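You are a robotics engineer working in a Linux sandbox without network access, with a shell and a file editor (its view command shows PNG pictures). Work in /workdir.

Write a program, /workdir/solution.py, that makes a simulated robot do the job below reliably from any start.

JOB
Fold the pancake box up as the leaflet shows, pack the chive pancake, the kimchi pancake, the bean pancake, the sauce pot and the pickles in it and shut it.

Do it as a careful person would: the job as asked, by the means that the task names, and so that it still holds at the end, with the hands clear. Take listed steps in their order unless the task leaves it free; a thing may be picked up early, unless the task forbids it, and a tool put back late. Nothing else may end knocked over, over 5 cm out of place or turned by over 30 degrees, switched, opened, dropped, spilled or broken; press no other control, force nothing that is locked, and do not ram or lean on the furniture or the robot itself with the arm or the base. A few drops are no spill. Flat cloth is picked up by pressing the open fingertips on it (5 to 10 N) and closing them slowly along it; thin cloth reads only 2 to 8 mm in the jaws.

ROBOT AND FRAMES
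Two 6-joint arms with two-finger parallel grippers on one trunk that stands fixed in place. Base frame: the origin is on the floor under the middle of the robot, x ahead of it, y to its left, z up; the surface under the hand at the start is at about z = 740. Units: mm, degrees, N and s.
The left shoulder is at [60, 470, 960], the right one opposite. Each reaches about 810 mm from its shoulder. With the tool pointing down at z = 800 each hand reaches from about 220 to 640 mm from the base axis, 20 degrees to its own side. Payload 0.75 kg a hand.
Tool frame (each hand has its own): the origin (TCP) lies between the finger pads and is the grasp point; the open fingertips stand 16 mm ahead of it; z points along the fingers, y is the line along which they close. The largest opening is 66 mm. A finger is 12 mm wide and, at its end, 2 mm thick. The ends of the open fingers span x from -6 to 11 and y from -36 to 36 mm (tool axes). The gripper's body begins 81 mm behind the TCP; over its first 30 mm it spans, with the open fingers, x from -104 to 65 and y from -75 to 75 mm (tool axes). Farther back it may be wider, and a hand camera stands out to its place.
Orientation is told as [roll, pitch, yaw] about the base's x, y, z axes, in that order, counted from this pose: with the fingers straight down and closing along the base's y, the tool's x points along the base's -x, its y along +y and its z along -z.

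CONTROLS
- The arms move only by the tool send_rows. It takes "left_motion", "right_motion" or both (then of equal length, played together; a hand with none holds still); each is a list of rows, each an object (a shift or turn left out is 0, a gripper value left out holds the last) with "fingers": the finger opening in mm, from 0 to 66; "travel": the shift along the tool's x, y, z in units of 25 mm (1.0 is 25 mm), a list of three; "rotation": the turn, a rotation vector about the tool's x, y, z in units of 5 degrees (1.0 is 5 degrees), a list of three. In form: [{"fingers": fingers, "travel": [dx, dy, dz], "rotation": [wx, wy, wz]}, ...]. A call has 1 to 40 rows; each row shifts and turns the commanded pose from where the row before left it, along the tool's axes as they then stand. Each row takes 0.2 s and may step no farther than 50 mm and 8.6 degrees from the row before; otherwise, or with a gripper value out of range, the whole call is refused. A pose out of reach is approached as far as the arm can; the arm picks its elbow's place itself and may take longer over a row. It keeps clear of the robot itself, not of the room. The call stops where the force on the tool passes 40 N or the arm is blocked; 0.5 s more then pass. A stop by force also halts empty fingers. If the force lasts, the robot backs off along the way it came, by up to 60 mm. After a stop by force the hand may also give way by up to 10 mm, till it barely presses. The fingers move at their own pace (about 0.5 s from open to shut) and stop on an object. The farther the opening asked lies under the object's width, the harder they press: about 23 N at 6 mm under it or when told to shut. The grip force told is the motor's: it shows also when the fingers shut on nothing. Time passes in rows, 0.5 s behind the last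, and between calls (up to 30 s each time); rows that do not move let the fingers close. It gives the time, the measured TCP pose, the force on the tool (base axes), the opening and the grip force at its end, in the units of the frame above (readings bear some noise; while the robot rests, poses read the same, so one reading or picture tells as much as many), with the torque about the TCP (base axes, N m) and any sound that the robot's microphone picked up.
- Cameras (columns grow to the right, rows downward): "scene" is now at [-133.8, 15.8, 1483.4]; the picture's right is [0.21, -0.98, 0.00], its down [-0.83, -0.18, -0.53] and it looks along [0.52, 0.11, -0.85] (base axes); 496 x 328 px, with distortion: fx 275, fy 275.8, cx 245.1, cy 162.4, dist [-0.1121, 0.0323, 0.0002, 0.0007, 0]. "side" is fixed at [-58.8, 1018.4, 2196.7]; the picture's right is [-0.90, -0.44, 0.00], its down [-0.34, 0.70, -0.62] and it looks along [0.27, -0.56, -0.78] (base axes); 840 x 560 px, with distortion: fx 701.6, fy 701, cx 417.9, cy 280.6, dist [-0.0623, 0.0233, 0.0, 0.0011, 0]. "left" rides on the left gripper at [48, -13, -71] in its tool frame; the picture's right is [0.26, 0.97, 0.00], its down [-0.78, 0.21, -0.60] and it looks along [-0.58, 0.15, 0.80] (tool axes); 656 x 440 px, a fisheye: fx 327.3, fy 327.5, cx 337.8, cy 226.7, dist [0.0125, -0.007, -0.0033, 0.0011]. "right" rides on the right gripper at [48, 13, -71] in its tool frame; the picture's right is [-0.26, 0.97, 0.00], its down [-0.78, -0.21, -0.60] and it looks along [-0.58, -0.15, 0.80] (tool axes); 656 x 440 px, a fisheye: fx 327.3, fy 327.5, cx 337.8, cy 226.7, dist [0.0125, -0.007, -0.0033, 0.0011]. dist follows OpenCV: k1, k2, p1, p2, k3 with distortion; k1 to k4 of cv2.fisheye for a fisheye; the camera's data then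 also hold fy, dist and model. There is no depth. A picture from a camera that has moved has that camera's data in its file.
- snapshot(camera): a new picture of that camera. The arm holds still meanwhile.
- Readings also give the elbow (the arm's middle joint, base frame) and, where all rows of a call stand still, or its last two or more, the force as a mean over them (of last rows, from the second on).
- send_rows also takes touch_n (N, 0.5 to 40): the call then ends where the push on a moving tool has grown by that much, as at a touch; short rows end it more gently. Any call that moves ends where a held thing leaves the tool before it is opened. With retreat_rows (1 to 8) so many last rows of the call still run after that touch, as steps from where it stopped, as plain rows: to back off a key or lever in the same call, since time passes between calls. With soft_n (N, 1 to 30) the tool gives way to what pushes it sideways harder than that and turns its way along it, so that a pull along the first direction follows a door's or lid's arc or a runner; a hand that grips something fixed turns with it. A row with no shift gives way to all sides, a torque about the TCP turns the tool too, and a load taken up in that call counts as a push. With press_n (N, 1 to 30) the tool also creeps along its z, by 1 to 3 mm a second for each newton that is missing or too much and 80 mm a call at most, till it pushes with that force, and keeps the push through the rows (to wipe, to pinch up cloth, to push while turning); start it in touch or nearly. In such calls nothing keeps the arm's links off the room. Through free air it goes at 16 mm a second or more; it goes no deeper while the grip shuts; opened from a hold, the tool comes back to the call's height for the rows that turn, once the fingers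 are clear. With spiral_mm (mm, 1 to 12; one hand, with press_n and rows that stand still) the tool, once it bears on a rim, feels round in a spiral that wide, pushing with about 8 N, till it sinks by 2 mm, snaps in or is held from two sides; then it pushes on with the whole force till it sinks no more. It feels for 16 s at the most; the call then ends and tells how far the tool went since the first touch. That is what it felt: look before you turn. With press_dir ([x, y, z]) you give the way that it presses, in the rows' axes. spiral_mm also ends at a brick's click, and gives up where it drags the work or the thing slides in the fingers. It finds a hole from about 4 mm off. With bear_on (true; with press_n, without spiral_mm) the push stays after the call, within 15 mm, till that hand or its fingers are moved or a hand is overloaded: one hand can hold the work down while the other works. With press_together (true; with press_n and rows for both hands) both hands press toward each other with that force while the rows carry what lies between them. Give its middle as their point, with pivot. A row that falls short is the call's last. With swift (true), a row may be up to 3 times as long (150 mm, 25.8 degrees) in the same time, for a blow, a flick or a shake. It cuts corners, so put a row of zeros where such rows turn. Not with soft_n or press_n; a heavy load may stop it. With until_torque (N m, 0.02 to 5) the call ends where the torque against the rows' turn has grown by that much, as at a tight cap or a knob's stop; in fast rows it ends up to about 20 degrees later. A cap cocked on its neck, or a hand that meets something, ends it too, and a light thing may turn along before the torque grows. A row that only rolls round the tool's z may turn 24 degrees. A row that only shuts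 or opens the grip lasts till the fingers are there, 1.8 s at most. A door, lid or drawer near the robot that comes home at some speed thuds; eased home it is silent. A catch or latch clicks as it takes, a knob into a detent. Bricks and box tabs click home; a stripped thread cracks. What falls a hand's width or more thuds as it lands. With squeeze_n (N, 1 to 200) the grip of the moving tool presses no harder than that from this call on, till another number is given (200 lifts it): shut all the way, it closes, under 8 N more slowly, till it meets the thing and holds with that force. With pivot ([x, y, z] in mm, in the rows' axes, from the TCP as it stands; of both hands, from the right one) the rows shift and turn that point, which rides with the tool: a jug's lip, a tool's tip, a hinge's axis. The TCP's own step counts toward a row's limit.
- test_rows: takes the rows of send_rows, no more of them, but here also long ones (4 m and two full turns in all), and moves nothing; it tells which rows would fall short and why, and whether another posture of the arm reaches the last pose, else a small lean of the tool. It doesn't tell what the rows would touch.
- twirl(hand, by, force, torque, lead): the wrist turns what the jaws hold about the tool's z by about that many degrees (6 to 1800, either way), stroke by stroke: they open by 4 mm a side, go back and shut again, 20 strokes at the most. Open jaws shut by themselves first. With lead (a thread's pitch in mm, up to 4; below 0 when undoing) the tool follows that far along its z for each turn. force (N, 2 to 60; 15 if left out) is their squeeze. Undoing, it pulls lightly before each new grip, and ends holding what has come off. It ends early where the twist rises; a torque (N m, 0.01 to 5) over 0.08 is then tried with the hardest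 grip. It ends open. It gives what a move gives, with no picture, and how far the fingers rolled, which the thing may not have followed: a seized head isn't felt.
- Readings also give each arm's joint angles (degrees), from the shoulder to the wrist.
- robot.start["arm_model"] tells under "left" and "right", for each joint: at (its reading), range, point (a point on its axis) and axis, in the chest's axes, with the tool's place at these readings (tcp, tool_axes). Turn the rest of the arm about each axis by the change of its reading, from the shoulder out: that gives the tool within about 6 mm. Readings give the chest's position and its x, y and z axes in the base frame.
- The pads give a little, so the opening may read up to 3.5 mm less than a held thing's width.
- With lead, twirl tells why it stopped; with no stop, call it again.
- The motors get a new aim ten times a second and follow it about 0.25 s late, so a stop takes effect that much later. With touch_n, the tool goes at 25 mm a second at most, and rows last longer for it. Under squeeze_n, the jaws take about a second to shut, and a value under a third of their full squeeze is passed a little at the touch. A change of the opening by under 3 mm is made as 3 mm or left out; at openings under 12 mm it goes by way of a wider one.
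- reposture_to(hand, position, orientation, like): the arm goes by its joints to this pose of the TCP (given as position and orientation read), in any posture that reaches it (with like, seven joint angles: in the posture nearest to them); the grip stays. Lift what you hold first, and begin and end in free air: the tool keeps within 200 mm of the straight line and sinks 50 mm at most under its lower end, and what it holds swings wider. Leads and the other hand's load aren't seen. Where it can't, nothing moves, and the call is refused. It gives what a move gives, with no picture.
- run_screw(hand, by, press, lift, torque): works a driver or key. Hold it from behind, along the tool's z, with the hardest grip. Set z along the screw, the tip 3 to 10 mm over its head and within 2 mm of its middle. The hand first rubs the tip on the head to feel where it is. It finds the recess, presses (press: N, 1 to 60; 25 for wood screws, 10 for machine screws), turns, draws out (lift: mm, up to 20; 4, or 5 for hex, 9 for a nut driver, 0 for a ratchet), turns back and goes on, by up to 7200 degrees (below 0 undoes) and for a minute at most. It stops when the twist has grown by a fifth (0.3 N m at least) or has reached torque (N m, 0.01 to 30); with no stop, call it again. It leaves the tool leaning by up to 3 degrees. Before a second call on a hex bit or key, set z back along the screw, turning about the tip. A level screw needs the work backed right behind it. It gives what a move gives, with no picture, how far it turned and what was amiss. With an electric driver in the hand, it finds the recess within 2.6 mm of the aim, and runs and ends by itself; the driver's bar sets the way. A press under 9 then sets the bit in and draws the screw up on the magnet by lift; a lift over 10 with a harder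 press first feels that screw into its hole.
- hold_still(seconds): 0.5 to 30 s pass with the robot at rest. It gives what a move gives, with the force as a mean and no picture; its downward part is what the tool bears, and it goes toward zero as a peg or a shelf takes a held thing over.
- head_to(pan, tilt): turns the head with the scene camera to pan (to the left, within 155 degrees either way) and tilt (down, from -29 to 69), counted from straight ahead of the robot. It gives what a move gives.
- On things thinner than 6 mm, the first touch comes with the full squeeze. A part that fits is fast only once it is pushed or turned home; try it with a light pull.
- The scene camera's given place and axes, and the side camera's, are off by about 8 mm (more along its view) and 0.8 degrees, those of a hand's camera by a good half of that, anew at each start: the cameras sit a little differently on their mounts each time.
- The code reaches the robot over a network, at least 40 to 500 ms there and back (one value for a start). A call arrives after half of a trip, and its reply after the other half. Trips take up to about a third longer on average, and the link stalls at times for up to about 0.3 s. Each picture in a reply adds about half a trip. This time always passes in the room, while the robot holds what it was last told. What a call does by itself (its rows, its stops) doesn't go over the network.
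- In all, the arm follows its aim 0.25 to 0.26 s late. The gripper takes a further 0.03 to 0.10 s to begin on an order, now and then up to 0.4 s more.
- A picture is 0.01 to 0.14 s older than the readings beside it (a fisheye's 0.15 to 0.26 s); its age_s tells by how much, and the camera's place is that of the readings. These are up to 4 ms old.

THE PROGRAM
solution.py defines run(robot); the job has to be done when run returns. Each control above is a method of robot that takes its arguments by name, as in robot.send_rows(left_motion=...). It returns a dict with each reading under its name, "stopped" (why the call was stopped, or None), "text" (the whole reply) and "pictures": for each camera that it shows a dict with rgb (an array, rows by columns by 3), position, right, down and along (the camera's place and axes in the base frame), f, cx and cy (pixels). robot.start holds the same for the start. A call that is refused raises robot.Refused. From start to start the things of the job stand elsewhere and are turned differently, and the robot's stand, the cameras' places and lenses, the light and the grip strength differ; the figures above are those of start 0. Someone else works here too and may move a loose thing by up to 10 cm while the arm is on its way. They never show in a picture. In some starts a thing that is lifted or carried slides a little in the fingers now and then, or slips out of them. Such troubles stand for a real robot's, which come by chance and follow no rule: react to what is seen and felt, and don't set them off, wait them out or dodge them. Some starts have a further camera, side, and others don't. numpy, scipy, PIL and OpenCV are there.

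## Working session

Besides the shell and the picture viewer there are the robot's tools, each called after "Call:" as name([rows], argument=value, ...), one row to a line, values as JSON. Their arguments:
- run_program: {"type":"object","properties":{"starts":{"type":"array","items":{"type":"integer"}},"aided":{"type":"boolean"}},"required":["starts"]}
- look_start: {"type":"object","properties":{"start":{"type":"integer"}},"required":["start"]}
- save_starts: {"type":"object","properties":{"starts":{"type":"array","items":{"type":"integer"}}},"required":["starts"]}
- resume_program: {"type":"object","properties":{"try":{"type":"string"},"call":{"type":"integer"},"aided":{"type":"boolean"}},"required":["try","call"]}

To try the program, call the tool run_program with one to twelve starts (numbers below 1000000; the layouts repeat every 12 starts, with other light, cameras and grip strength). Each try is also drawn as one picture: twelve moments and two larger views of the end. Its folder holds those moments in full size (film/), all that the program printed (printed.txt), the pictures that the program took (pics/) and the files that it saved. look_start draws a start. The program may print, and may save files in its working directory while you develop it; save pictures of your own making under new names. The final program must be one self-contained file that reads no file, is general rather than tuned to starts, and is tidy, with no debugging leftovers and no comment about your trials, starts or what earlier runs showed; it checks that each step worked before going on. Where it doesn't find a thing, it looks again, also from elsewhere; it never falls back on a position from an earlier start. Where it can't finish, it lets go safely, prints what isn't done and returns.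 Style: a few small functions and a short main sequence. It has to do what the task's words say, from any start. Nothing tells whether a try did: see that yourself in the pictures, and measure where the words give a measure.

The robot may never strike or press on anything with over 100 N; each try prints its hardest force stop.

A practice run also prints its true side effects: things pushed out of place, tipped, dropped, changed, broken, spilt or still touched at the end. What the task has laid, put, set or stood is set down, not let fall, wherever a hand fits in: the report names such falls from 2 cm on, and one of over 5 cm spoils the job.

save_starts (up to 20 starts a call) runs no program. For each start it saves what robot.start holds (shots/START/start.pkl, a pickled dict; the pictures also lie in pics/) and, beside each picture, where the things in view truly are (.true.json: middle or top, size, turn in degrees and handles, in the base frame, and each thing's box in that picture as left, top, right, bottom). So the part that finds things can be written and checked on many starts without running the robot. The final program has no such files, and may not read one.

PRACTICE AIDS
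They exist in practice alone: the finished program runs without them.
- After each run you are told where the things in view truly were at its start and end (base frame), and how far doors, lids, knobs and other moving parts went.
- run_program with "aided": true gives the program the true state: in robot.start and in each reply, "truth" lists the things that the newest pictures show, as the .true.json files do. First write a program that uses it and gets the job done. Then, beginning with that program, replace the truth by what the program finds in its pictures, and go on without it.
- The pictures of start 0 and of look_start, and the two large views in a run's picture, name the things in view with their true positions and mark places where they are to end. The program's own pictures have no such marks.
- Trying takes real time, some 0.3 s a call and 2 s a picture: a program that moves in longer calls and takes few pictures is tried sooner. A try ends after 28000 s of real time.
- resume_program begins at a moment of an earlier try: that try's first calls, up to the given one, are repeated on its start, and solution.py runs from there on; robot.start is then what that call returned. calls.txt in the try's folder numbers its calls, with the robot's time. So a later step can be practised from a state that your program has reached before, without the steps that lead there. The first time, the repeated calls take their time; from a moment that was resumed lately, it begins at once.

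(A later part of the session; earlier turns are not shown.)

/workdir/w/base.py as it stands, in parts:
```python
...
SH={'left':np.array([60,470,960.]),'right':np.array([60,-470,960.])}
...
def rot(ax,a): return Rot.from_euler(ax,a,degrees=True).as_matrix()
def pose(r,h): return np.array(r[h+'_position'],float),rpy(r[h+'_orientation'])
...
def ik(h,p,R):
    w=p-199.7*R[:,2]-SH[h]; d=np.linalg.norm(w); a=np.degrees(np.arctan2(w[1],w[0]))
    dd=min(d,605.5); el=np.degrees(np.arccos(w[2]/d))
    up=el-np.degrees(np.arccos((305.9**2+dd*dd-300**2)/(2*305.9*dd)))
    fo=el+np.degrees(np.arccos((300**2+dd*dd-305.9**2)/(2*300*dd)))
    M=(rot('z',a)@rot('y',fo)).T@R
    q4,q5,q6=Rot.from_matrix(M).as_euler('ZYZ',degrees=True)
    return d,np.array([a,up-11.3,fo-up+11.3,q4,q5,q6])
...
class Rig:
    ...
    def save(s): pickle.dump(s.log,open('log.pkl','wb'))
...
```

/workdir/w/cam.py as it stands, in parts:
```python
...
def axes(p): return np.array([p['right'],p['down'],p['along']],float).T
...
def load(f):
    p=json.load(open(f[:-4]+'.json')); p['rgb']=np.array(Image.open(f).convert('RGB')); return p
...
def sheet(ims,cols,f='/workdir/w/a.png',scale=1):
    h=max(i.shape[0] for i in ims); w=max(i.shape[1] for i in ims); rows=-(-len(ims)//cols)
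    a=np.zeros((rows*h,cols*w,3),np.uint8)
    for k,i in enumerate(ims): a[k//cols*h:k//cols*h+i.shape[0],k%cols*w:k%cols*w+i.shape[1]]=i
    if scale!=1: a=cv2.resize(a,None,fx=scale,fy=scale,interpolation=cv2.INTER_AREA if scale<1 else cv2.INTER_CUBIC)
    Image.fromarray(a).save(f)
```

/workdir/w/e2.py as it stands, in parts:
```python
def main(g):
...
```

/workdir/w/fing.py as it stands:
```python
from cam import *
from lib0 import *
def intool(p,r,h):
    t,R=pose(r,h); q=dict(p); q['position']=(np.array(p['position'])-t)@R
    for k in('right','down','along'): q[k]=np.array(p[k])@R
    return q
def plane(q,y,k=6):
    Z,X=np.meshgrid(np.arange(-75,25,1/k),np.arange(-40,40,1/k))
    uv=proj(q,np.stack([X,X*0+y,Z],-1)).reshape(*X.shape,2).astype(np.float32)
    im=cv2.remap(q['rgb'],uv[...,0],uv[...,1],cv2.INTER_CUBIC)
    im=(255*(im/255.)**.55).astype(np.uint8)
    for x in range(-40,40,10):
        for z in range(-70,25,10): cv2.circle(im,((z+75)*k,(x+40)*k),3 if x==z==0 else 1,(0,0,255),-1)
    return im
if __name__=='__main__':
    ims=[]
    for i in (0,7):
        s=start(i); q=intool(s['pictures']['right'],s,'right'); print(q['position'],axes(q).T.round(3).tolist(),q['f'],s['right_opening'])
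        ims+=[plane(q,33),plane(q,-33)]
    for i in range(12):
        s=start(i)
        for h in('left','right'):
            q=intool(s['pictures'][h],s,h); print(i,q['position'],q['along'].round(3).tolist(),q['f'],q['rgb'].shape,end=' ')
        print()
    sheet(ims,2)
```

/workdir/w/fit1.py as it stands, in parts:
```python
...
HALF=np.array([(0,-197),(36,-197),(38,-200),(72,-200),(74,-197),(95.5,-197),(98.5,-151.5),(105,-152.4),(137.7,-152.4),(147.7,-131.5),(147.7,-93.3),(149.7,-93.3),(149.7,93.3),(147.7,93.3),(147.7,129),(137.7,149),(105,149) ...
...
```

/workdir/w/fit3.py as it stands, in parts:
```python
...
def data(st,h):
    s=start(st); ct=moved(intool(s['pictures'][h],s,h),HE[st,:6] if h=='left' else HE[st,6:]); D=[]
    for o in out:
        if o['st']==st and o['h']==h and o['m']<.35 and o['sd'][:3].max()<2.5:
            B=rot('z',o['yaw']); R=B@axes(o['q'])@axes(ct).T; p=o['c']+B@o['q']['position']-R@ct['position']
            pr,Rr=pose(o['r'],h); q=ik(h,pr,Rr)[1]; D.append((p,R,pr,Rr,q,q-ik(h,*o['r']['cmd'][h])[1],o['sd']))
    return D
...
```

```bash
cd /workdir/w; cat > fit4.py <<'E'
from fit3 import *
np.set_printoptions(precision=2)
def jac(h,q):
    A=rot('z',q[0]); U=A@rot('y',q[1]+11.3); F=A@rot('y',q[1]+q[2]); G=F@rot('z',q[3]); R=G@rot('y',q[4])@rot('z',q[5])
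    e=SH[h]+305.9*U[:,2]; w=e+300*F[:,2]; p=w+199.7*R[:,2]
    ax=np.array([[0,0,1],A[:,1],A[:,1],F[:,2],G[:,1],R[:,2]]); pt=np.array([SH[h],SH[h],e,w,w,w])
    J=np.r_[np.cross(ax,p-pt).T*np.pi/180,ax.T]
    ms=[(1,.8,SH[h]+210*U[:,2]),(2,.75,e+170*F[:,2]),(4,.85,w+85*R[:,2]-12*R[:,0])]
    tau=np.array([sum(m*np.cross(c-pt[j],[0,0,-9.81e-3])@ax[j] for k,m,c in ms if k>=min(j,4)) for j in range(6)])
    return J,tau,R
if __name__=='__main__':
  keys=[(st,h) for st in(0,6,7) for h in('left','right')]; DD={k:data(*k) for k in keys}
  for mode in ('off','off grav','off grav tool','off grav tool play','off grav tool fric','off grav tool base', 'off grav tool len'):
    A=[];b=[];Wt=[]
    for n,k in enumerate(keys):
        for p,R,pr,Rr,q,e,sd in DD[k]:
            J,tau,_=jac(k[1],q); cols=[]
            def own(M): return [M*(i==n) for i in range(6)]
            if 'grav' in mode: cols+=[(J*tau)[:,1:]]
            if 'play' in mode: cols+=[(J*np.tanh(tau/.05))[:,3:]]
            if 'fric' in mode: cols+=[J*e]
            cols+=own(J)
            if 'tool' in mode: cols+=own(np.r_[Rr,0*Rr])+own(np.r_[0*Rr,Rr]*.2)
            if 'base' in mode: cols+=own(np.c_[np.eye(6)[:,:3],np.r_[np.cross(np.eye(3),pr-SH[k[1]]).T*np.pi/180,np.eye(3)][:,:2]])
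            if 'len' in mode:
                Az=rot('z',q[0]); cols+=own(np.r_[np.c_[(Az@rot('y',q[1]+11.3))[:,2],(Az@rot('y',q[1]+q[2]))[:,2]],np.zeros((3,2))])
            M=np.zeros((6,3));M[0,0]=M[1,1]=.3;M[:3,2]=np.cross([0,0,1],pr-[430,0,0])*np.pi/180*.3;M[5,2]=.3
            cols+=[M*(i==n//2) for i in range(3)]
            A.append(np.hstack(cols)); b.append(np.r_[p-pr,Rot.from_matrix(R@Rr.T).as_rotvec(degrees=True)]); Wt.append(1/np.hypot(sd,[.3,.3,.3,.1,.1,.1]))
    A=np.vstack(A);b=np.hstack(b);Wt=np.hstack(Wt)
    x=np.linalg.solve((A*Wt[:,None]**2).T@A+np.eye(A.shape[1])/9,A.T@(b*Wt**2)); r=(b-A@x).reshape(-1,6)
    print(mode,r.std(0),abs(r).max(0),x[:11])
    if mode=='off grav tool': print(np.c_[x[5:41].reshape(6,6),x[41:59].reshape(6,3)])
E
python3 fit4.py
```

```text
off [1.05 1.19 0.92 0.25 0.31 0.23] [3.13 3.91 2.82 0.73 1.31 0.75] [ 0.48 -0.2   0.18 -0.9   1.09  1.78 -0.78 -0.26  0.11  2.68  1.09]
off grav [1.07 1.16 0.86 0.25 0.31 0.22] [3.05 3.87 3.19 0.76 1.4  0.73] [ 0.03  0.02 -0.36  0.03  0.55  0.45 -0.41  0.12 -0.86  1.08  1.77]
off grav tool [0.85 0.94 0.8  0.19 0.27 0.21] [2.27 3.16 2.96 0.69 1.27 0.71] [ 0.02  0.01 -0.15  0.07  0.43  0.47 -0.31  0.11 -0.9   1.2   1.59]
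[[ 0.47 -0.31  0.11 -0.9   1.2   1.59 -0.7  -0.11 -0.43]
 [-0.88 -0.36  0.04  2.75  1.11 -2.32 -0.36  0.54 -0.81]
 [ 1.53 -0.51  0.5  -3.62 -0.45  1.32 -0.64 -0.05 -0.82]
 [-0.8  -0.62  0.09  2.66 -0.59 -0.25 -0.53  0.08 -0.97]
 [-0.01 -0.1  -0.67 -0.26  0.37 -2.54 -1.6   0.47  1.99]
 [ 0.71 -0.27 -0.03 -2.   -0.47 -0.89 -1.13  0.56 -0.56]]
off grav tool play [0.85 0.94 0.8  0.19 0.27 0.21] [2.37 3.07 2.98 0.68 1.27 0.71] [ 0.02  0.01 -0.43  0.1  -1.78  0.07 -0.01  0.14  0.46 -0.31  0.11]
off grav tool fric [0.86 0.93 0.8  0.18 0.27 0.21] [2.16 3.1  2.96 0.7  1.27 0.7 ] [ 0.03 -0.   -0.18  0.1   0.51  0.09  0.01  0.03  0.02 -0.03  0.06]
off grav tool base [0.77 0.89 0.69 0.17 0.24 0.21] [2.17 3.23 2.87 0.7  1.18 0.72] [ 0.    0.06 -0.14  0.13  0.26  0.26  0.31 -0.09 -1.    1.16  1.43]
off grav tool len [0.79 0.83 0.82 0.18 0.27 0.21] [2.57 2.29 2.88 0.72 1.19 0.72] [ 0.   -0.03 -0.22  0.06  0.6   0.47 -0.04  0.13 -0.89  1.22  1.58]
```

```bash
cd /workdir/w; python3 - <<'E'
from fit3 import *
np.set_printoptions(precision=4)
for h in('left','right'):
    C=[]
    for o in out:
        if o['h']==h:
            B=rot('z',o['yaw']); pr,Rr=pose(o['r'],h); C.append(np.r_[(o['c']+B@o['p']['position']-pr)@Rr,(Rr.T@B@axes(o['p'])).T.ravel()])
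    print(np.mean(C,0),np.std(C,0)); np.save(h+'_mount.npy',np.mean(C,0))
s=open('fit3.py').read()
s=s.replace("pr,Rr=pose(o['r'],h); q=","m=np.load(h+'_mount.npy'); Rr=Rot.from_matrix(B@axes(o['p'])@m[3:].reshape(3,3)).as_matrix(); pr=o['c']+B@o['p']['position']-Rr@m[:3]; q=")
open('fit3.py','w').write(s)
s=open('fit4.py').read()
s=s.replace("            if 'tool' in mode","            if 'lin' in mode: cols+=own(J*(q-np.mean([d[4] for d in DD[k]],0))/60)\n            if 'sin' in mode: n_=int(mode[-1]); cols+=own(J*np.sin(np.radians(q)*n_)*.2)+own(J*np.cos(np.radians(q)*n_)*.2)\n            if 'xyz' in mode: cols+=own(np.kron(np.eye(6),(pr-[420,0,880])/300))\n            if 'tool' in mode")
s=s.replace("'off grav tool base', 'off grav tool len'","'tool lin','tool sin1','tool sin2','tool sin3','tool sin4','tool xyz'").replace("if mode=='off grav tool'","if 0")
open('fit4.py','w').write(s)
E
python3 fit4.py
```

```text
[ 48.2567 -12.9666 -72.2669   0.2569   0.9664   0.0002  -0.7756   0.2063  -0.5965  -0.5765   0.1531   0.8026] [0.4091 0.3228 0.3354 0.002  0.0005 0.0014 0.0008 0.0017 0.0011 0.0012 0.0017 0.0008]
[ 48.9546  12.9704 -69.6133  -0.2555   0.9668   0.0002  -0.776   -0.205   -0.5965  -0.5767  -0.1526   0.8026] [0.2557 0.3608 0.2869 0.0023 0.0006 0.0014 0.0011 0.0022 0.0013 0.0013 0.0016 0.001 ]
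off [1.16 1.29 0.93 0.26 0.31 0.24] [3.13 4.48 2.62 0.77 1.58 0.73] [ 0.48 -0.19  0.18 -0.84  1.03  1.8  -0.83 -0.21  0.03  2.61  1.14]
off grav [1.16 1.26 0.87 0.27 0.32 0.24] [3.08 4.49 3.02 0.8  1.63 0.73] [ 0.03  0.06 -0.12  0.07  0.12  0.45 -0.43  0.04 -0.83  1.    1.79]
off grav tool [0.94 1.03 0.79 0.2  0.28 0.23] [2.9  3.1  2.78 0.72 1.5  0.8 ] [ 0.02  0.05  0.1   0.12  0.01  0.48 -0.32  0.05 -0.86  1.13  1.59]
off grav tool play [0.94 1.02 0.79 0.2  0.28 0.23] [2.9  3.   2.83 0.69 1.49 0.78] [ 0.02  0.04 -0.47  0.08 -0.88  0.14  0.01  0.07  0.47 -0.31  0.04]
off grav tool fric [0.92 1.   0.8  0.19 0.28 0.22] [2.72 3.03 2.74 0.72 1.49 0.77] [0.02 0.04 0.09 0.07 0.26 0.16 0.02 0.05 0.2  0.06 0.2 ]
tool lin [0.81 0.85 0.82 0.18 0.27 0.19] [2.17 3.34 2.72 0.77 1.59 0.68] [ 0.48 -0.09  0.16 -0.85  1.11  1.6  -0.96 -0.05 -0.03  2.7   1.15]
tool sin1 [0.78 0.84 0.82 0.18 0.27 0.18] [2.2  3.46 2.66 0.71 1.54 0.63] [ 0.32  0.18  0.21 -0.91  0.97  1.63 -0.59  0.2   0.06  2.59  1.32]
tool sin2 [0.78 0.87 0.84 0.18 0.27 0.19] [2.24 3.51 2.67 0.61 1.35 0.63] [ 0.4  -0.02  0.2  -0.88  1.1   1.61 -0.79  0.16 -0.11  2.69  1.23]
tool sin3 [0.83 0.89 0.83 0.18 0.27 0.21] [2.6  3.41 2.78 0.71 1.44 0.74] [ 0.48 -0.07  0.16 -0.83  1.13  1.6  -0.88  0.11 -0.12  2.69  1.19]
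tool sin4 [0.9  0.91 0.81 0.18 0.27 0.21] [2.88 3.43 2.84 0.7  1.43 0.82] [ 0.5  -0.11  0.16 -0.83  1.16  1.59 -0.92  0.1  -0.15  2.7   1.18]
tool xyz [0.71 0.78 0.63 0.15 0.24 0.19] [1.85 2.79 1.95 0.56 1.13 0.68] [ 0.51  0.02  0.09 -0.76  1.08  1.63 -1.04  0.06 -0.21  2.68  1.19]
```

```bash
cd /workdir/w; python3 - <<'E'
from fit4 import *
for st in(0,6,7):
    L=pickle.load(open(f'../runs/005_start{st}/log.pkl','rb'))
    for h in('left','right'):
        last=ik(h,*pose(L[0],h))[1]; A=[];b=[];p0=pose(L[0],h)[0]
        for r in L[1:]:
            qc=ik(h,*r['cmd'][h])[1]; qm=ik(h,*pose(r,h))[1]
            ja=np.array(r[h+'_joint angles'])[[0,1,3,4,5,6]]*([1]*6 if h=='right' else [-1,1,1,-1,1,-1])
            if np.allclose(last,qc): continue
            J,tau,_=jac(h,qc); s=np.clip((qc-last)/1.5,-1,1)
            E=np.c_[np.eye(6)[:,:3],np.r_[np.cross(np.eye(3),r['cmd'][h][0]-p0).T*np.pi/180,np.eye(3)]]
            A.append(np.c_[np.diag(s),np.diag(tau)[:,1:5],np.diag(s*abs(tau))[:,1:3],np.linalg.solve(J,E)]); b.append(ja-qc); last=qc
        A=np.vstack(A);b=np.hstack(b); x=np.linalg.solve(A.T@A+np.eye(A.shape[1])*.01,A.T@b); r=(b-A@x).reshape(-1,6)
        print(st,h,'fr',x[:6],'sag',x[6:10],'lf',x[10:12],'E',x[12:],'res',r.std(0))
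E
```

```text
0 left fr [-0.13 -0.58 -0.49 -0.13 -0.21 -0.21] sag [0.11 0.09 1.18 0.47] lf [-0.02 -0.01] E [ 0.62  0.35  5.84 -0.24 -0.92  0.15] res [0.1  0.41 0.19 0.14 0.21 0.22]
0 right fr [-0.08 -1.1  -0.71 -0.21 -0.19 -0.14] sag [0.08 0.12 0.96 0.73] lf [0.06 0.07] E [ 0.96  1.66  6.87  0.81 -0.79 -0.2 ] res [0.11 0.34 0.25 0.21 0.28 0.24]
6 left fr [-0.05 -0.26 -1.42 -0.21 -0.15 -0.37] sag [0.13 0.11 1.03 0.34] lf [-0.07  0.31] E [-0.17 -0.77  6.03 -0.8  -0.58 -0.17] res [0.16 0.17 0.41 0.25 0.24 0.32]
6 right fr [-0.08 -0.59 -0.51 -0.05 -0.17 -0.25] sag [0.05 0.09 0.9  0.57] lf [-0.    0.02] E [ 1.13  0.36  3.75  0.44 -0.53 -0.16] res [0.14 0.32 0.21 0.2  0.2  0.23]
7 left fr [-0.11 -0.18 -0.26 -0.21 -0.09 -0.26] sag [ 0.11  0.08 -0.04  1.08] lf [-0.08 -0.03] E [ 1.44 -0.71  3.84 -0.44 -0.52 -0.03] res [0.12 0.13 0.24 0.17 0.26 0.25]
7 right fr [-0.11 -0.02  0.03 -0.27 -0.13 -0.16] sag [ 0.08  0.15  0.4  -0.84] lf [-0.08 -0.14] E [ 1.43  1.28  4.99  0.8  -0.17 -0.2 ] res [0.13 0.4  0.56 0.24 0.42 0.33]
```

```bash
cd /workdir
cd w; python3 - <<'E'
s=open('fit4.py').read()
s=s.replace("for mode in (","for mode in ('off',) or (").replace("if 0: print(np.c_[x[5:41].reshape(6,6),x[41:59].reshape(6,3)])","print(x[:36].reshape(6,6).round(2).tolist(),x[36:]*.3)")
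exec(s)
E
cat > base.py <<'E'
import numpy as np, cv2, pickle
from scipy.spatial.transform import Rotation as Rot
np.set_printoptions(precision=1,suppress=True,linewidth=190)
DOWN=np.diag([-1.,1,-1])
SH={'left':np.array([60,470,960.]),'right':np.array([60,-470,960.])}
TIP=np.array([4.1,0,16.4])
def rpy(o): return Rot.from_euler('xyz',o,degrees=True).as_matrix()@DOWN
def torpy(R): return Rot.from_matrix(R@DOWN).as_euler('xyz',degrees=True)
def rot(ax,a):
    c,s=np.cos(np.radians(a)),np.sin(np.radians(a))
    return np.array({'x':[[1,0,0],[0,c,-s],[0,s,c]],'y':[[c,0,s],[0,1,0],[-s,0,c]],'z':[[c,-s,0],[s,c,0],[0,0,1]]}[ax])
def pose(r,h): return np.array(r[h+'_position'],float),rpy(r[h+'_orientation'])
def aim(head,lean,yaw): return rot('z',head)@rot('y',-lean)@rot('z',yaw-head)@DOWN
def ik(h,p,R):
    w=p-199.7*R[:,2]-SH[h]; d=np.linalg.norm(w); a=np.degrees(np.arctan2(w[1],w[0]))
    dd=min(d,605.5); el=np.degrees(np.arccos(w[2]/d))
    up=el-np.degrees(np.arccos((305.9**2+dd*dd-300**2)/(2*305.9*dd)))
    fo=el+np.degrees(np.arccos((300**2+dd*dd-305.9**2)/(2*300*dd)))
    M=(rot('z',a)@rot('y',fo)).T@R
    q4,q5,q6=np.degrees([np.arctan2(M[1,2],M[0,2]),np.arccos(np.clip(M[2,2],-1,1)),np.arctan2(M[2,1],-M[2,0])])
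    return d,np.array([a,up-11.3,fo-up+11.3,q4,q5,q6])
def fk(h,q):
    A=rot('z',q[0]); U=A@rot('y',q[1]+11.3); F=A@rot('y',q[1]+q[2]); R=F@rot('z',q[3])@rot('y',q[4])@rot('z',q[5])
    return SH[h]+305.9*U[:,2]+300*F[:,2]+199.7*R[:,2],R
def near(q,q0):
    f=np.r_[q[:3],q[3]-np.copysign(180,q[3]),-q[4],q[5]-np.copysign(180,q[5])]
    return min((q,f),key=lambda v:abs(v-q0).sum())
def grav(q):
    u,f=np.sin(np.radians([q[1]+11.3,q[1]+q[2]])); F=rot('y',q[1]+q[2]); G=F@rot('z',q[3]); z=(G@rot('y',q[4]))[:,2]
    m=.71*np.array([-z[1],z[0],0]); e=3.75*f+m[1]
    return np.array([0,e+6.45*u,e,m@F[:,2],m@G[:,1],0])
SHORT=lambda n:n.replace('pancake box','').strip().replace('right ','R').replace('left ','L').replace(' ','') or 'box'
OFF={394:0,439:2,477:4}
class Arm:
    def __init__(s,h,r):
        s.h=h; s.off=np.zeros(6); s.read(r); s.sync(); s.s=np.zeros(6); s.trim=np.zeros(6)
        s.x=np.array([[.1,.5,.45,.2,.15,.2],[0,0,0,0,0,0],[0,-.09,-.1,-1,-.5,0]]).T.copy()
        s.P=np.array([np.diag(v) for v in np.array([[.1,.3,.3,.1,.1,.1],[0,.04,.04,0,0,0],[0,.04,.04,.4,.3,0]]).T**2])
    def read(s,r):
        s.pose=pose(r,s.h); s.qr=np.array(r[s.h+'_joint angles'])[[0,1,3,4,5,6]]*([1]*6 if s.h=='right' else [-1,1,1,-1,1,-1]); s.force=np.array(r[s.h+'_force']); s.opening=r[s.h+'_opening']
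    def sync(s): s.cmd=s.pose; s.q=s.qr+s.off; s.s=np.zeros(6); s.trim=np.zeros(6)
    def at(s,q=None):
        p,R=fk(s.h,s.qr+s.off if q is None else q); return p+R@TIP,R
    def solve(s,t,R,q0=None):
        d,q=ik(s.h,t-R@TIP,R); q=near(q,s.q if q0 is None else q0)
        if d>602 or q[4]>124 or abs(q[5])>173 or q[1]>69: print('  REACH',s.h,t,round(d),q)
        return q
    def path(s,way,step,turn,joint):
        out=[]; q0=s.q
        for w in way:
            t0,R0=s.at(q0); t1,R1=np.array(w[0],float),w[1]; f=w[2] if len(w)>2 else None
            v=Rot.from_matrix(R0.T@R1).as_rotvec(degrees=True)
            if joint:
                q1=ik(s.h,t1-R1@TIP,R1)[1]; q1=near(q1,np.zeros(6)) if abs(q1[3])>100 else q1
                n=int(max(1,np.linalg.norm(t1-t0)/step*1.3,abs(q1-q0).sum()/turn/1.0))+1
                out+=[(q0+(q1-q0)*i/n,f) for i in range(1,n+1)]; q0=q1; continue
            n=max(1,int(np.ceil(max(np.linalg.norm(t1-t0)/step,np.linalg.norm(v)/turn)-1e-6)))
            for i in range(1,n+1):
                q0=s.solve(t0+(t1-t0)*i/n,R0@Rot.from_rotvec(v*i/n,degrees=True).as_matrix(),q0); out.append((q0,f))
        return out
    def feat(s):
        t=grav(s.q); return np.c_[s.s,s.s*abs(t),t]
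    def row(s,q,f):
        s.s=np.clip(s.s+(q-s.q)/.15,-1,1); s.q=q
        p,R=fk(s.h,q-s.off+(s.feat()*s.x).sum(1)+s.trim); p0,R0=s.cmd; s.cmd=(p,R)
        row={'travel':(R0.T@(p-p0)/25).tolist(),'rotation':(Rot.from_matrix(R0.T@R).as_rotvec(degrees=True)/5).tolist()}
        if f is not None: row['fingers']=float(f)
        return row
    def learn(s):
        y=near(ik(s.h,*s.cmd)[1],s.qr)-s.qr
        for j,a in enumerate(s.feat()):
            if abs(a[0])>.99:
                k=s.P[j]@a/(a@s.P[j]@a+.15**2); s.x[j]+=k*np.clip(y[j]-a@s.x[j],-.6,.6); s.P[j]-=np.outer(k,a@s.P[j])
class Rig:
    def __init__(s,robot):
        s.robot=robot; s.r=robot.start; s.log=[s.r]; s.truth={}; s.arms={h:Arm(h,s.r) for h in SH}; s.note(s.r); s.L,s.R=s.arms.values()
    def note(s,r):
        s.fresh=set()
        for t in r.get('truth',[]): s.truth[SHORT(t['name'])]=t; s.fresh.add(SHORT(t['name']))
        if 'left_position' in r:
            s.r=r
            for a in s.arms.values(): a.read(r)
        s.log.append({**s.r,**r,'q':{h:a.q for h,a in s.arms.items()}})
    def home(s):
        k=OFF[int(s.truth['box']['centre'][0])]
        for i,a in enumerate(s.arms.values()):
            a.off=np.array(OFFS[k+i]); p=np.array([330,300*(1-2*i),980.])
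            s.note(s.robot.reposture_to(hand=a.h,position=p.tolist(),orientation=[0,0,0],like=s.r[a.h+'_joint angles'])); a.sync(); a.cmd=(p,DOWN)
    def go(s,step=30,turn=7,left=None,right=None,joint=False,free=False,wait=1,fine=0,**k):
        ps={h:s.arms[h].path(w,step,turn,joint) for h,w in(('left',left),('right',right)) if w}
        s.play(ps,wait,**k)
        if free:
            for h in ps: s.arms[h].learn()
        for i in range(fine):
            todo={}
            for h in ps:
                a=s.arms[h]
                if np.linalg.norm(a.at()[0]-a.at(a.q)[0])>1.2:
                    goal=a.q; e=goal-a.qr-a.off; a.trim+=np.where(e*a.s>0,e,0)*(abs(a.s)>.99); a.q=a.qr+a.off; todo[h]=[(goal,None)]
            if todo: s.play(todo,1)
        return s.r
    def play(s,ps,wait,**k):
        rows={h:[s.arms[h].row(*v) for v in p] for h,p in ps.items()}
        n=max(map(len,rows.values()))+wait
        for h in rows: rows[h]+=[{}]*(n-len(rows[h]))
        for i in range(0,n,40):
            s.note(s.robot.send_rows(**{h+'_motion':v[i:i+40] for h,v in rows.items()},**k))
            if s.r['stopped'] or not s.r['text'].startswith('t:'): print('  STOP',s.r['text'].split('\nt:')[0][:110])
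            if s.r['stopped']:
                for h in rows: s.arms[h].sync()
                break
    def snap(s,c):
        r=s.robot.snapshot(camera=c); s.note(r); return r['pictures'][c]
    def frame(s):
        b=s.truth['box']; s.c=np.array([*b['centre'][:2],740.]); s.yaw=b['yaw']; s.B=rot('z',s.yaw)
    def W(s,x,y,z): return s.c+s.B@[x,y,z]
    def say(s,tag,h,*names):
        a=s.arms[h]; b=s.truth['box']; f=lambda v:','.join(f'{x:.0f}' for x in v)
        print(f"{s.r['t']:.0f} {tag} {h[0]} to",f((a.at(a.q)[0]-s.c)@s.B),'at',','.join(f'{x:.1f}' for x in (a.at()[0]-s.c)@s.B),'F',f(a.force@s.B),'box',f([*((b['centre']-s.c)@s.B),(b['yaw']-s.yaw+180)%360-180,b['tilt']]),*[f"{n}={s.truth[n]['now']:.0f}" for n in names if n in s.fresh])
    def save(s): pickle.dump(s.log,open('log.pkl','wb'))
def run(robot):
    g=Rig(robot)
    try: main(g)
    finally: g.save()
E
```

```text
off [1.16 1.29 0.93 0.26 0.31 0.24] [3.13 4.48 2.62 0.77 1.58 0.73] [ 0.48 -0.19  0.18 -0.84  1.03  1.8  -0.83 -0.21  0.03  2.61  1.14]
[[0.48, -0.19, 0.18, -0.84, 1.03, 1.8], [-0.83, -0.21, 0.03, 2.61, 1.14, -2.19], [1.5, -0.31, 0.42, -3.61, -0.39, 1.38], [-0.83, -0.45, 0.01, 2.7, -0.47, -0.24], [0.1, 0.27, -0.56, -0.19, 0.15, -2.71], [0.86, -0.03, -0.12, -1.98, -0.46, -0.89]] [ 3.31 -0.57  0.19 -1.6  -0.66  0.33 -0.62  0.33 -0.31]
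```

```bash
cd /workdir/w; sed -i 's/^OFF={394:0,439:2,477:4}/OFF={394:0,439:2,477:4}\nOFFS=[[0.48, -0.19, 0.18, -0.84, 1.03, 1.8], [-0.83, -0.21, 0.03, 2.61, 1.14, -2.19], [1.5, -0.31, 0.42, -3.61, -0.39, 1.38], [-0.83, -0.45, 0.01, 2.7, -0.47, -0.24], [0.1, 0.27, -0.56, -0.19, 0.15, -2.71], [0.86, -0.03, -0.12, -1.98, -0.46, -0.89]]/' base.py; cat > e3.py <<'E'
def main(g):
    g.frame(); g.home(); W=g.W; Y=g.yaw; g.c+=[-1.6,-.7,0]
    RR=aim(45,10,45); N=('frontwall','walltop','innerwall')
    g.go(left=[(W(0,-215,80),aim(Y+90,20,0),0)],right=[(W(0,30,60),RR,0)],joint=True,free=True); g.say('up','left'); g.say('up','right')
    for z in (15,5,2,-2,-6,-10):
        g.go(right=[(W(0,30,z),RR,0)],step=10,free=z>10); g.say('hold','right')
    for lean in (20,40,50):
        RL=aim(Y+90,lean,0)
        g.go(left=[(W(0,-210,60),RL,0)],free=True)
        for z in (10,3,1,-1):
            g.go(left=[(W(0,-210,z),RL,0)],step=10,free=z>5); g.say('down','left')
        for y,z in ((-200,-1),(-195,-1),(-190,-1),(-185,-1),(-185,3),(-185,8),(-183,15),(-180,30),(-215,30)):
            g.go(left=[(W(0,y,z),RL,0)],step=3); g.say('in','left',*N)
        g.snap('right')
E
cat base.py e3.py > ../solution.py
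```

```text
(no output)
```

Call:
run_program(starts=[6], aided=true)

```text
start 6: the program ran to its end; ended at 84 s after 54 calls; force stops 0; side effects: jeon box is still touched; picture: runs/006_start6/film.png
truly, at the start (base frame, mm): pancake box middle [439.0, -37.0, 741.0], turned -179.0 degrees; chive pancake middle [373.0, 353.0, 748.0], turned 89.0 degrees; pancake box inside top [439.0, -39.0, 743.0], turned -179.0 degrees; kimchi pancake middle [587.0, 312.0, 748.0], turned -93.0 degrees; bean pancake middle [402.0, 227.0, 748.0], turned 66.0 degrees; sauce pot middle [362.0, -502.0, 752.0], turned -61.0 degrees; pickles middle [431.0, -602.0, 752.0], turned -143.0 degrees; pancake box back wall middle [440.0, -158.0, 741.0], turned to -0.0 degrees (shut 90.0, open 0.0); pancake box right front ear middle [311.0, 83.0, 741.0], turned to -0.0 degrees (shut 90.0, open 0.0); pancake box lid middle [442.0, -273.0, 741.0], turned to 0.0 degrees (shut 90.0, open 0.0); pancake box right back ear middle [315.0, -159.0, 741.0], turned to 0.0 degrees (shut 90.0, open 0.0); pancake box right lid wing middle [326.0, -278.0, 741.0], turned to 0.0 degrees (shut 90.0, open 0.0); pancake box wall top middle [437.0, 111.0, 741.0], turned to -0.0 degrees (shut 90.0, open 0.0); pancake box front wall middle [437.0, 84.0, 741.0], turned to -0.0 degrees (shut 90.0, open 0.0); pancake box inner wall middle [436.0, 138.0, 741.0], turned to 0.0 degrees (shut 90.0, open 0.0); pancake box right side middle [313.0, -39.0, 741.0], turned to 0.0 degrees (shut 90.0, open 0.0)
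truly, at the end (base frame, mm): pancake box middle [444.0, -33.0, 741.0], turned -179.0 degrees; chive pancake middle [373.0, 353.0, 748.0], turned 89.0 degrees; pancake box inside top [444.0, -35.0, 743.0], turned -179.0 degrees; kimchi pancake middle [587.0, 312.0, 748.0], turned -93.0 degrees; bean pancake middle [401.0, 223.0, 748.0], turned 65.0 degrees; sauce pot middle [362.0, -502.0, 752.0], turned -61.0 degrees; pickles middle [431.0, -602.0, 752.0], turned -143.0 degrees; pancake box inner wall middle [442.0, 142.0, 742.0], turned to 0.1 degrees (shut 90.0, open 0.0); pancake box wall top middle [443.0, 115.0, 742.0], turned to -0.0 degrees (shut 90.0, open 0.0); pancake box back wall middle [446.0, -154.0, 741.0], turned to 0.0 degrees (shut 90.0, open 0.0); pancake box front wall middle [443.0, 88.0, 742.0], turned to 0.0 degrees (shut 90.0, open 0.0); pancake box right side middle [319.0, -35.0, 742.0], turned to 0.0 degrees (shut 90.0, open 0.0); pancake box left side middle [570.0, -32.0, 742.0], turned to 0.0 degrees (shut 90.0, open 0.0); pancake box right back ear middle [320.0, -155.0, 742.0], turned to 0.0 degrees (shut 90.0, open 0.0); pancake box left back ear middle [571.0, -152.0, 742.0], turned to 0.0 degrees (shut 90.0, open 0.0); pancake box right front ear middle [317.0, 88.0, 742.0], turned to 0.0 degrees (shut 90.0, open 0.0)
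truly, parts that move: pancake box back wall turns from 90 (shut) to 0 (open) degrees: -0 at the start, -0 to -0 on the way, 0 at the end; pancake box right front ear turns from 90 (shut) to 0 (open) degrees: -0 at the start, -0 to -0 on the way, 0 at the end; pancake box lid turns from 90 (shut) to 0 (open) degrees: 0 at the start, 0 to 0 on the way, 0 at the end; pancake box right back ear turns from 90 (shut) to 0 (open) degrees: 0 at the start, 0 to 0 on the way, 0 at the end; pancake box right lid wing turns from 90 (shut) to 0 (open) degrees: 0 at the start, 0 to 0 on the way, 0 at the end; pancake box wall top turns from 90 (shut) to 0 (open) degrees: -0 at the start, -0 to 6.1 on the way, -0 at the end; pancake box front wall turns from 90 (shut) to 0 (open) degrees: -0 at the start, -0 to 8.6 on the way, 0 at the end; pancake box inner wall turns from 90 (shut) to 0 (open) degrees: 0 at the start, 0 to 5.3 on the way, 0.1 at the end
box -6,-4,1,-1,0 frontwall=0 walltop=1 innerwall=1
38 in l to 0,-215,30 at 2.6,-215.3,23.2 F -6,5,-4 box -6,-4,1,-1,0 frontwall=0 walltop=1 innerwall=1
42 down l to -0,-210,10 at 2.5,-209.4,9.2 F 4,-2,4 box -7,-5,1,0,0
43 down l to 0,-210,3 at 2.5,-209.4,2.6 F 4,-2,3 box -7,-5,1,0,0
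44 down l to 0,-210,1 at 1.1,-209.0,1.4 F 4,-3,3 box -7,-5,1,0,0
46 down l to -0,-210,-1 at 0.8,-209.7,0.7 F 7,-4,9 box -7,-5,1,0,0
48 in l to -0,-200,-1 at -2.5,-205.0,1.0 F 6,-6,8 box -7,-5,1,0,0 frontwall=0 walltop=1 innerwall=1
49 in l to -0,-195,-1 at -4.3,-201.2,1.0 F 6,-7,8 box -7,-5,1,0,0 frontwall=0 walltop=1 innerwall=1
50 in l to 0,-190,-1 at -5.5,-199.0,1.0 F 8,-11,11 box -7,-5,1,0,0 frontwall=1 walltop=1 innerwall=1
52 in l to -0,-185,-1 at -5.7,-199.3,0.9 F 16,-19,18 box -7,-5,1,0,0 frontwall=1 walltop=1 innerwall=1
53 in l to 0,-185,3 at -5.6,-199.6,0.4 F 4,-10,2 box -7,-5,1,0,0 frontwall=1 walltop=1 innerwall=1
54 in l to 0,-185,8 at -5.5,-199.8,1.8 F -5,-4,-5 box -7,-5,1,0,0 frontwall=2 walltop=1 innerwall=1
56 in l to -0,-183,15 at -5.2,-199.0,6.9 F -2,-6,-5 box -7,-5,1,0,0 frontwall=4 walltop=2 innerwall=1
58 in l to -0,-180,30 at -5.5,-196.6,22.4 F 1,-7,-5 box -7,-5,1,0,0 frontwall=9 walltop=6 innerwall=5
61 in l to 0,-215,30 at 1.6,-213.9,27.6 F -5,3,-5 box -7,-5,1,0,0 frontwall=0 walltop=0 innerwall=0
65 down l to 0,-210,10 at 0.8,-211.0,9.2 F 5,-3,4 box -7,-5,1,0,0
66 down l to -0,-210,3 at -2.6,-209.1,4.9 F 4,-1,6 box -7,-5,1,0,0
67 down l to -0,-210,1 at -2.1,-208.9,3.8 F 3,-1,8 box -7,-5,1,0,0
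68 down l to -0,-210,-1 at -4.1,-208.1,3.8 F 3,-1,8 box -7,-5,1,0,0
70 in l to -0,-200,-1 at -3.5,-201.0,2.4 F 2,-3,6 box -7,-5,1,0,0 frontwall=0 walltop=0 innerwall=0
72 in l to -0,-195,-1 at -5.7,-200.0,1.8 F 5,-5,9 box -7,-5,1,0,0 frontwall=-0 walltop=0 innerwall=0
73 in l to -0,-190,-1 at -9.9,-200.3,1.3 F 4,-9,8 box -7,-5,1,0,0 frontwall=-0 walltop=0 innerwall=0
74 in l to 0,-185,-1 at -13.6,-199.9,0.9 F 3,-11,9 box -7,-5,1,0,0 frontwall=-0 walltop=0 innerwall=0
76 in l to 0,-185,3 at -10.8,-200.2,1.8 F -6,-4,-5 box -7,-5,1,0,0 frontwall=-0 walltop=0 innerwall=0
77 in l to -0,-185,8 at 4.3,-184.5,6.2 F -4,3,-6 box -7,-5,1,0,0 frontwall=0 walltop=-0 innerwall=0
78 in l to 0,-183,15 at 3.0,-183.1,12.2 F -5,2,-6 box -7,-5,1,0,0 frontwall=0 walltop=-0 innerwall=0
81 in l to 0,-180,30 at 1.4,-179.8,28.3 F -4,3,-5 box -7,-5,1,0,0 frontwall=0 walltop=-0 innerwall=0
84 in l to 0,-215,30 at 2.1,-215.0,28.3 F -5,3,-6 box -7,-5,1,0,0 frontwall=0 walltop=-0 innerwall=0
```

```bash
cd /workdir/w; head -21 ../runs/006_start6/printed.txt; cat > v.py <<'E'
import sys,glob
from cam import *
# v.py run idx,idx,... [cols] [scale]
d=sorted(glob.glob('/workdir/runs/'+(sys.argv[1] if sys.argv[1]!='-' else '')+'*'))[-1]
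fs=[f for f in sorted(glob.glob(d+'/pics/*.png'),key=lambda f:int(f.split('/')[-1].split('_')[0])) if '/000_' not in f]
sel=eval('np.r_['+sys.argv[2]+']') if len(sys.argv)>2 and sys.argv[2]!='all' else range(len(fs))
print(len(fs),[fs[i].split('/')[-1] for i in sel])
def im(f):
    a=load(f)['rgb']
    if 'side' in f: return cv2.resize(a[140:420,210:630],(656,440),interpolation=cv2.INTER_CUBIC)
    if 'scene' in f: return cv2.resize(a[80:244,125:371],(656,440),interpolation=cv2.INTER_CUBIC)
    return a[::-1,::-1]
sheet([im(fs[i]) for i in sel],int(sys.argv[3]) if len(sys.argv)>3 else 3,scale=float(sys.argv[4]) if len(sys.argv)>4 else .75)
E
python3 v.py -
```

```text
8 up l to 0,-215,80 at -0.5,-213.6,79.2 F 4,-3,3 box -2,-1,1,0,0
8 up r to -0,30,60 at -0.4,30.5,59.3 F 4,6,2 box -2,-1,1,0,0
10 hold r to 0,30,15 at -0.5,30.7,14.8 F -1,-0,3 box -2,-1,1,0,0
12 hold r to -0,30,5 at -0.8,30.4,4.9 F 0,0,2 box -2,-1,1,0,0
13 hold r to 0,30,2 at -1.0,30.5,4.5 F -1,1,6 box -2,-1,1,0,0
14 hold r to -0,30,-2 at -1.8,29.7,4.7 F 2,3,13 box -2,-1,1,0,0
15 hold r to -0,30,-6 at -2.2,29.2,4.3 F 7,7,18 box -3,-2,1,0,0
16 hold r to 0,30,-10 at -4.0,27.0,4.3 F 7,7,20 box -5,-4,1,0,0
19 down l to 0,-210,10 at 0.5,-209.0,10.6 F -1,-0,2 box -5,-5,1,0,0
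20 down l to 0,-210,3 at 0.5,-209.2,3.6 F 1,0,3 box -5,-5,1,0,0
22 down l to -0,-210,1 at 1.5,-209.7,0.4 F 1,-1,3 box -5,-5,1,0,0
23 down l to -0,-210,-1 at 1.2,-209.5,0.5 F 5,-4,8 box -5,-5,1,0,0
24 in l to 0,-200,-1 at -1.8,-206.8,0.2 F 9,-10,10 box -5,-5,1,0,0 frontwall=0 walltop=-0 innerwall=-0
26 in l to 0,-195,-1 at -3.2,-203.4,0.4 F 7,-8,8 box -5,-5,1,0,0 frontwall=0 walltop=-0 innerwall=-0
27 in l to -0,-190,-1 at -3.9,-201.4,0.1 F 9,-10,10 box -5,-5,1,0,0 frontwall=-0 walltop=-0 innerwall=-0
29 in l to 0,-185,-1 at -6.4,-200.7,0.6 F 11,-14,13 box -6,-4,1,-1,0 frontwall=-0 walltop=-0 innerwall=0
30 in l to -0,-185,3 at -5.9,-200.5,-0.0 F -0,-7,3 box -6,-4,1,-1,0 frontwall=0 walltop=0 innerwall=0
31 in l to 0,-185,8 at -5.9,-200.5,-0.0 F -1,-6,-1 box -6,-4,1,-1,0 frontwall=0 walltop=0 innerwall=0
33 in l to -0,-183,15 at -5.7,-200.7,3.2 F -2,-5,-6 box -6,-4,1,-1,0 frontwall=2 walltop=0 innerwall=0
35 in l to 0,-180,30 at 5.1,-182.3,20.7 F 0,0,-6 box -6,-4,1,-1,0 frontwall=0 walltop=1 innerwall=1
38 in l to 0,-215,30 at 2.6,-215.3,23.2 F -6,5,-4 box -6,-4,1,-1,0 frontwall=0 walltop=1 innerwall=1
3 ['030_right.png', '049_right.png', '068_right.png']
```

View /workdir/w/a.png

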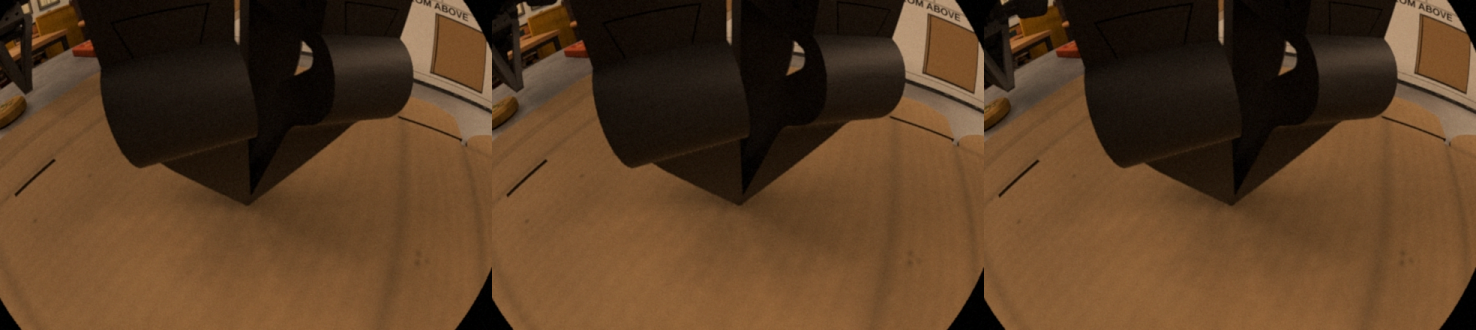

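```bash
cd /workdir/w; python3 - <<'E'
from fit4 import *
for st in(0,6,7):
    L=pickle.load(open(f'../runs/005_start{st}/log.pkl','rb'))
    for h in('left','right'):
        A=[];b=[];p0=pose(L[0],h)[0];last=0
        for r in L[1:]:
            qc=ik(h,*r['cmd'][h])[1]
            if np.allclose(last,qc): continue
            ja=np.array(r[h+'_joint angles'])[[0,1,3,4,5,6]]*([1]*6 if h=='right' else [-1,1,1,-1,1,-1])
            J,tau,_=jac(h,ja); T=-(J[:3].T@r[h+'_force']*180/np.pi/1000+J[3:].T@r[h+'_moment'])
            E=np.c_[np.eye(6)[:,:3],np.r_[np.cross(np.eye(3),r['cmd'][h][0]-p0).T*np.pi/180,np.eye(3)]]
            A.append(np.c_[np.diag(T),np.diag(tau)[:,1:5],np.linalg.solve(J,E)]); b.append(qc-ja); last=qc
        A=np.vstack(A);b=np.hstack(b); x=np.linalg.solve(A.T@A+np.eye(A.shape[1])*1e-4,A.T@b); r=(b-A@x).reshape(-1,6)
        print(st,h,'C',x[:6],'sag',x[6:10],'res',r.std(0))
E
```

```text
0 left C [-0.05 -0.02  0.24 -0.13 -0.11 -1.6 ] sag [-0.04 -0.08 -1.13 -1.  ] res [0.17 0.77 0.23 0.21 0.23 0.34]
0 right C [ 0.07 -0.15  0.24  0.23 -0.1  -1.63] sag [-0.05 -0.15 -1.81 -1.12] res [0.14 0.7  0.3  0.28 0.29 0.29]
6 left C [-0.01  0.77  0.24  0.19 -0.06 -4.81] sag [ 0.04 -0.06 -1.1  -0.89] res [0.17 0.64 0.3  0.34 0.27 0.45]
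6 right C [-0.    0.01  0.26 -0.37 -0.08  2.39] sag [ 0.02 -0.09 -0.99 -1.11] res [0.16 0.6  0.17 0.23 0.25 0.33]
7 left C [ 0.1   0.09  0.2  -0.23 -0.01  3.78] sag [ 0.02 -0.07 -0.13 -1.5 ] res [0.16 0.56 0.23 0.27 0.28 0.29]
7 right C [-0.07 -0.01  0.25 -0.26 -0.1  -4.68] sag [ 0.02 -0.14 -0.64  0.37] res [0.17 0.65 0.51 0.38 0.4  0.36]
```

```bash
cd /workdir/w; python3 - <<'E'
from fit4 import *
L=pickle.load(open('../runs/004_start0/log.pkl','rb'))
for h in ('left','right'):
  last=0
  for r in L:
    if not r.get('cmd'): continue
    qc=ik(h,*r['cmd'][h])[1]; qm=ik(h,*pose(r,h))[1]
    if np.allclose(last,qc): continue
    J,tau,_=jac(h,qm); T=(J[:3].T@r[h+'_force']*180/np.pi/1000+J[3:].T@r[h+'_moment'])
    if r['t']<16 or r['t']>45: print(h[0],r['t'],'err',qm-qc,'T',T)
    last=qc
E
```

```text
l 4.1 err [ 0.13 -0.31  0.85  1.03  0.54 -0.69] T [-0.04  0.19  1.96 -0.07  1.47 -0.04]
l 6.0 err [ 0.11 -0.06  0.04  1.33  0.61 -0.56] T [ 0.42 -0.42  1.02  0.    0.92 -0.05]
l 7.1 err [ 0.13 -0.55  0.15  1.19  0.67 -0.42] T [-0.47 -2.9   0.61 -0.14  1.29 -0.03]
l 8.3 err [ 0.1  -1.29 -0.1   1.36  0.58 -0.57] T [-0.21 -6.94 -1.39 -0.04  0.87 -0.05]
l 9.4 err [ 0.11 -2.11 -0.19  1.34  0.39 -0.53] T [ 0.03 -9.8  -2.78  0.03  0.6  -0.03]
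r 4.1 err [ 0.49 -0.66 -0.19  0.7   0.44  0.06] T [ 0.16 -0.41 -0.41  0.05  0.38 -0.  ]
r 10.7 err [ 0.46 -0.64  0.19  0.57 -0.04  0.24] T [ 0.08 -0.7   0.57 -0.15  0.16 -0.04]
r 11.9 err [ 0.52 -0.64  0.31  0.67  0.02  0.19] T [ 0.19 -0.21  1.26 -0.3  -0.01 -0.03]
r 13.1 err [ 0.48 -0.62  0.23  0.53  0.02  0.31] T [ 0.46 -0.74  0.7  -0.24  0.31 -0.05]
r 14.2 err [ 0.69 -0.64  0.23  0.73 -0.01  0.33] T [ 0.34 -0.42  1.09 -0.3   0.1  -0.04]
r 15.3 err [ 0.32 -1.38  0.43 -0.31  0.45  0.96] T [-0.55 -4.09  4.49 -1.04  1.04  0.  ]
r 45.2 err [-0.24 -0.71  0.69 -0.61  0.03  0.42] T [ 0.05 -0.76  0.83 -0.23  0.32 -0.08]
r 47.6 err [-0.22  0.49  0.56 -0.31 -0.3   0.35] T [-0.14  1.11  0.16 -0.05 -0.5  -0.01]
r 50.4 err [ 0.23  0.5  -0.08  0.15 -0.36  0.28] T [-0.48  0.48 -1.23  0.27 -0.77  0.04]
r 52.7 err [ 0.07 -0.61  0.12 -0.34 -0.34  0.5 ] T [-0.05 -0.72 -0.02 -0.02  0.12 -0.01]
r 55.4 err [-0.11 -0.48  0.57 -0.25  0.02  0.16] T [ 0.41 -0.04  1.65 -0.35  0.32 -0.06]
r 56.7 err [-0.06 -0.59  0.54 -0.41 -0.52  0.59] T [ 0.55 -0.38  1.02 -0.22  0.14 -0.02]
r 59.6 err [-0.03  0.7   0.37 -0.38 -0.22  0.32] T [-0.09  1.11  0.41 -0.02 -0.39  0.05]
```

```bash
cd /workdir/w; python3 - <<'E'
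s=open('base.py').read()
s=s.replace("'q':{h:a.q for h,a in s.arms.items()}}","'q':{h:a.q for h,a in s.arms.items()},'cmd':{h:a.cmd for h,a in s.arms.items()}}")
s=s.replace("SHORT=","""GIVE=np.array([.6,.216,.25,1.5,.6,2])
def tipat(h,q):
    p,R=fk(h,q); return p+R@TIP
def jac(h,q): return np.array([tipat(h,q+d)-tipat(h,q) for d in np.eye(6)*.01]).T*100
SHORT=""",1)
s=s.replace("s.s=np.zeros(6); s.trim=np.zeros(6)\n    def at","s.s=np.zeros(6); s.trim=np.zeros(6); s.F=np.zeros(3)\n    def at")
s=s.replace("""        p,R=fk(s.h,q-s.off+(s.feat()*s.x).sum(1)+s.trim)""","""        load=GIVE*(s.F@jac(s.h,q))*.0573 if s.F.any() else 0
        p,R=fk(s.h,q-s.off+(s.feat()*s.x).sum(1)+s.trim+load)""")
s=s.replace("    def snap(s,c):","""    def push(s,h,F):
        a=s.arms[h]; a.F=np.array(F,float); s.play({h:[(a.q,None)]},1)
    def snap(s,c):""")
open('base.py','w').write(s)
E
cat > e4.py <<'E'
def main(g):
    g.frame(); g.home(); W=g.W; Y=g.yaw; g.c+=[-1.6,-.7,0]
    RR=aim(45,0,120); N=('Rside','Rfrontear','Rbackear')
    def hand(L,o,x=88,z=3.5):
        R=aim(Y+180,L,Y-270); return (W(x,-40,z)-R[:,1]*o/2*np.sign(R[:,1]@g.B@[-1,0,0]),R)
    g.go(left=[(*hand(2.6,66,z=60),66)],right=[(W(30,70,60),RR,66)],joint=True,free=True)
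    g.go(right=[(W(30,70,15),RR)],left=[hand(2.6,66,z=15)],step=10,free=True,fine=1); g.say('hold','right'); g.say('up','left')
    g.go(right=[(W(30,70,3),RR)],left=[hand(2.6,66)],step=5); g.say('hold','right'); g.say('down','left')
    g.push('right',[0,0,-10]); g.say('hold','right'); g.push('left',[0,0,-3]); g.say('press','left')
    g.snap('right')
    g.go(left=[(*hand(2.6,62),0)],squeeze_n=8,wait=5); g.say(f'sq {g.L.opening}','left',*N)
    for th in (10,20,30,40,50,60):
        e=np.array([101.5-88+48.2*np.cos(np.radians(th)),-3+48.2*np.sin(np.radians(th))])
        g.go(left=[hand(-np.degrees(np.arctan2(e[1],e[0])),np.linalg.norm(e))],turn=3); g.say(f'{th} {g.L.opening}','left',*N)
        if th in(30,60): g.snap('right')
    t,R=g.L.at(g.L.q)
    g.L.F[:]=0; g.go(left=[(t,R,66)],wait=3); g.say('open','left',*N)
    g.go(left=[(t-R[:,2]*40+[0,0,20],R,66)],wait=3); g.say('away','left',*N); g.snap('right')
    g.note(g.robot.hold_still(seconds=10)); g.say('wait','left',*N)
    R=aim(0,0,0); g.go(left=[([330,230,860],R,0)]); g.go(left=[([330,230,740],R,0)],step=15)
    for F in ((0,0,-8),(0,0,-20),(10,0,-20),(-10,0,-20),(0,10,-20),(0,-10,-20),(7,7,-20),(-7,-7,-20),(0,0,-20)):
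        g.push('left',F); a=g.L; T=a.F@jac('left',a.q)*.0573
        print(F,a.force,g.r['left_moment'],a.at()[0],'T',T,'e',(ik('left',*a.cmd)[1]-a.qr).round(2).tolist())
E
cat base.py e4.py > ../solution.py
```

```text
(no output)
```

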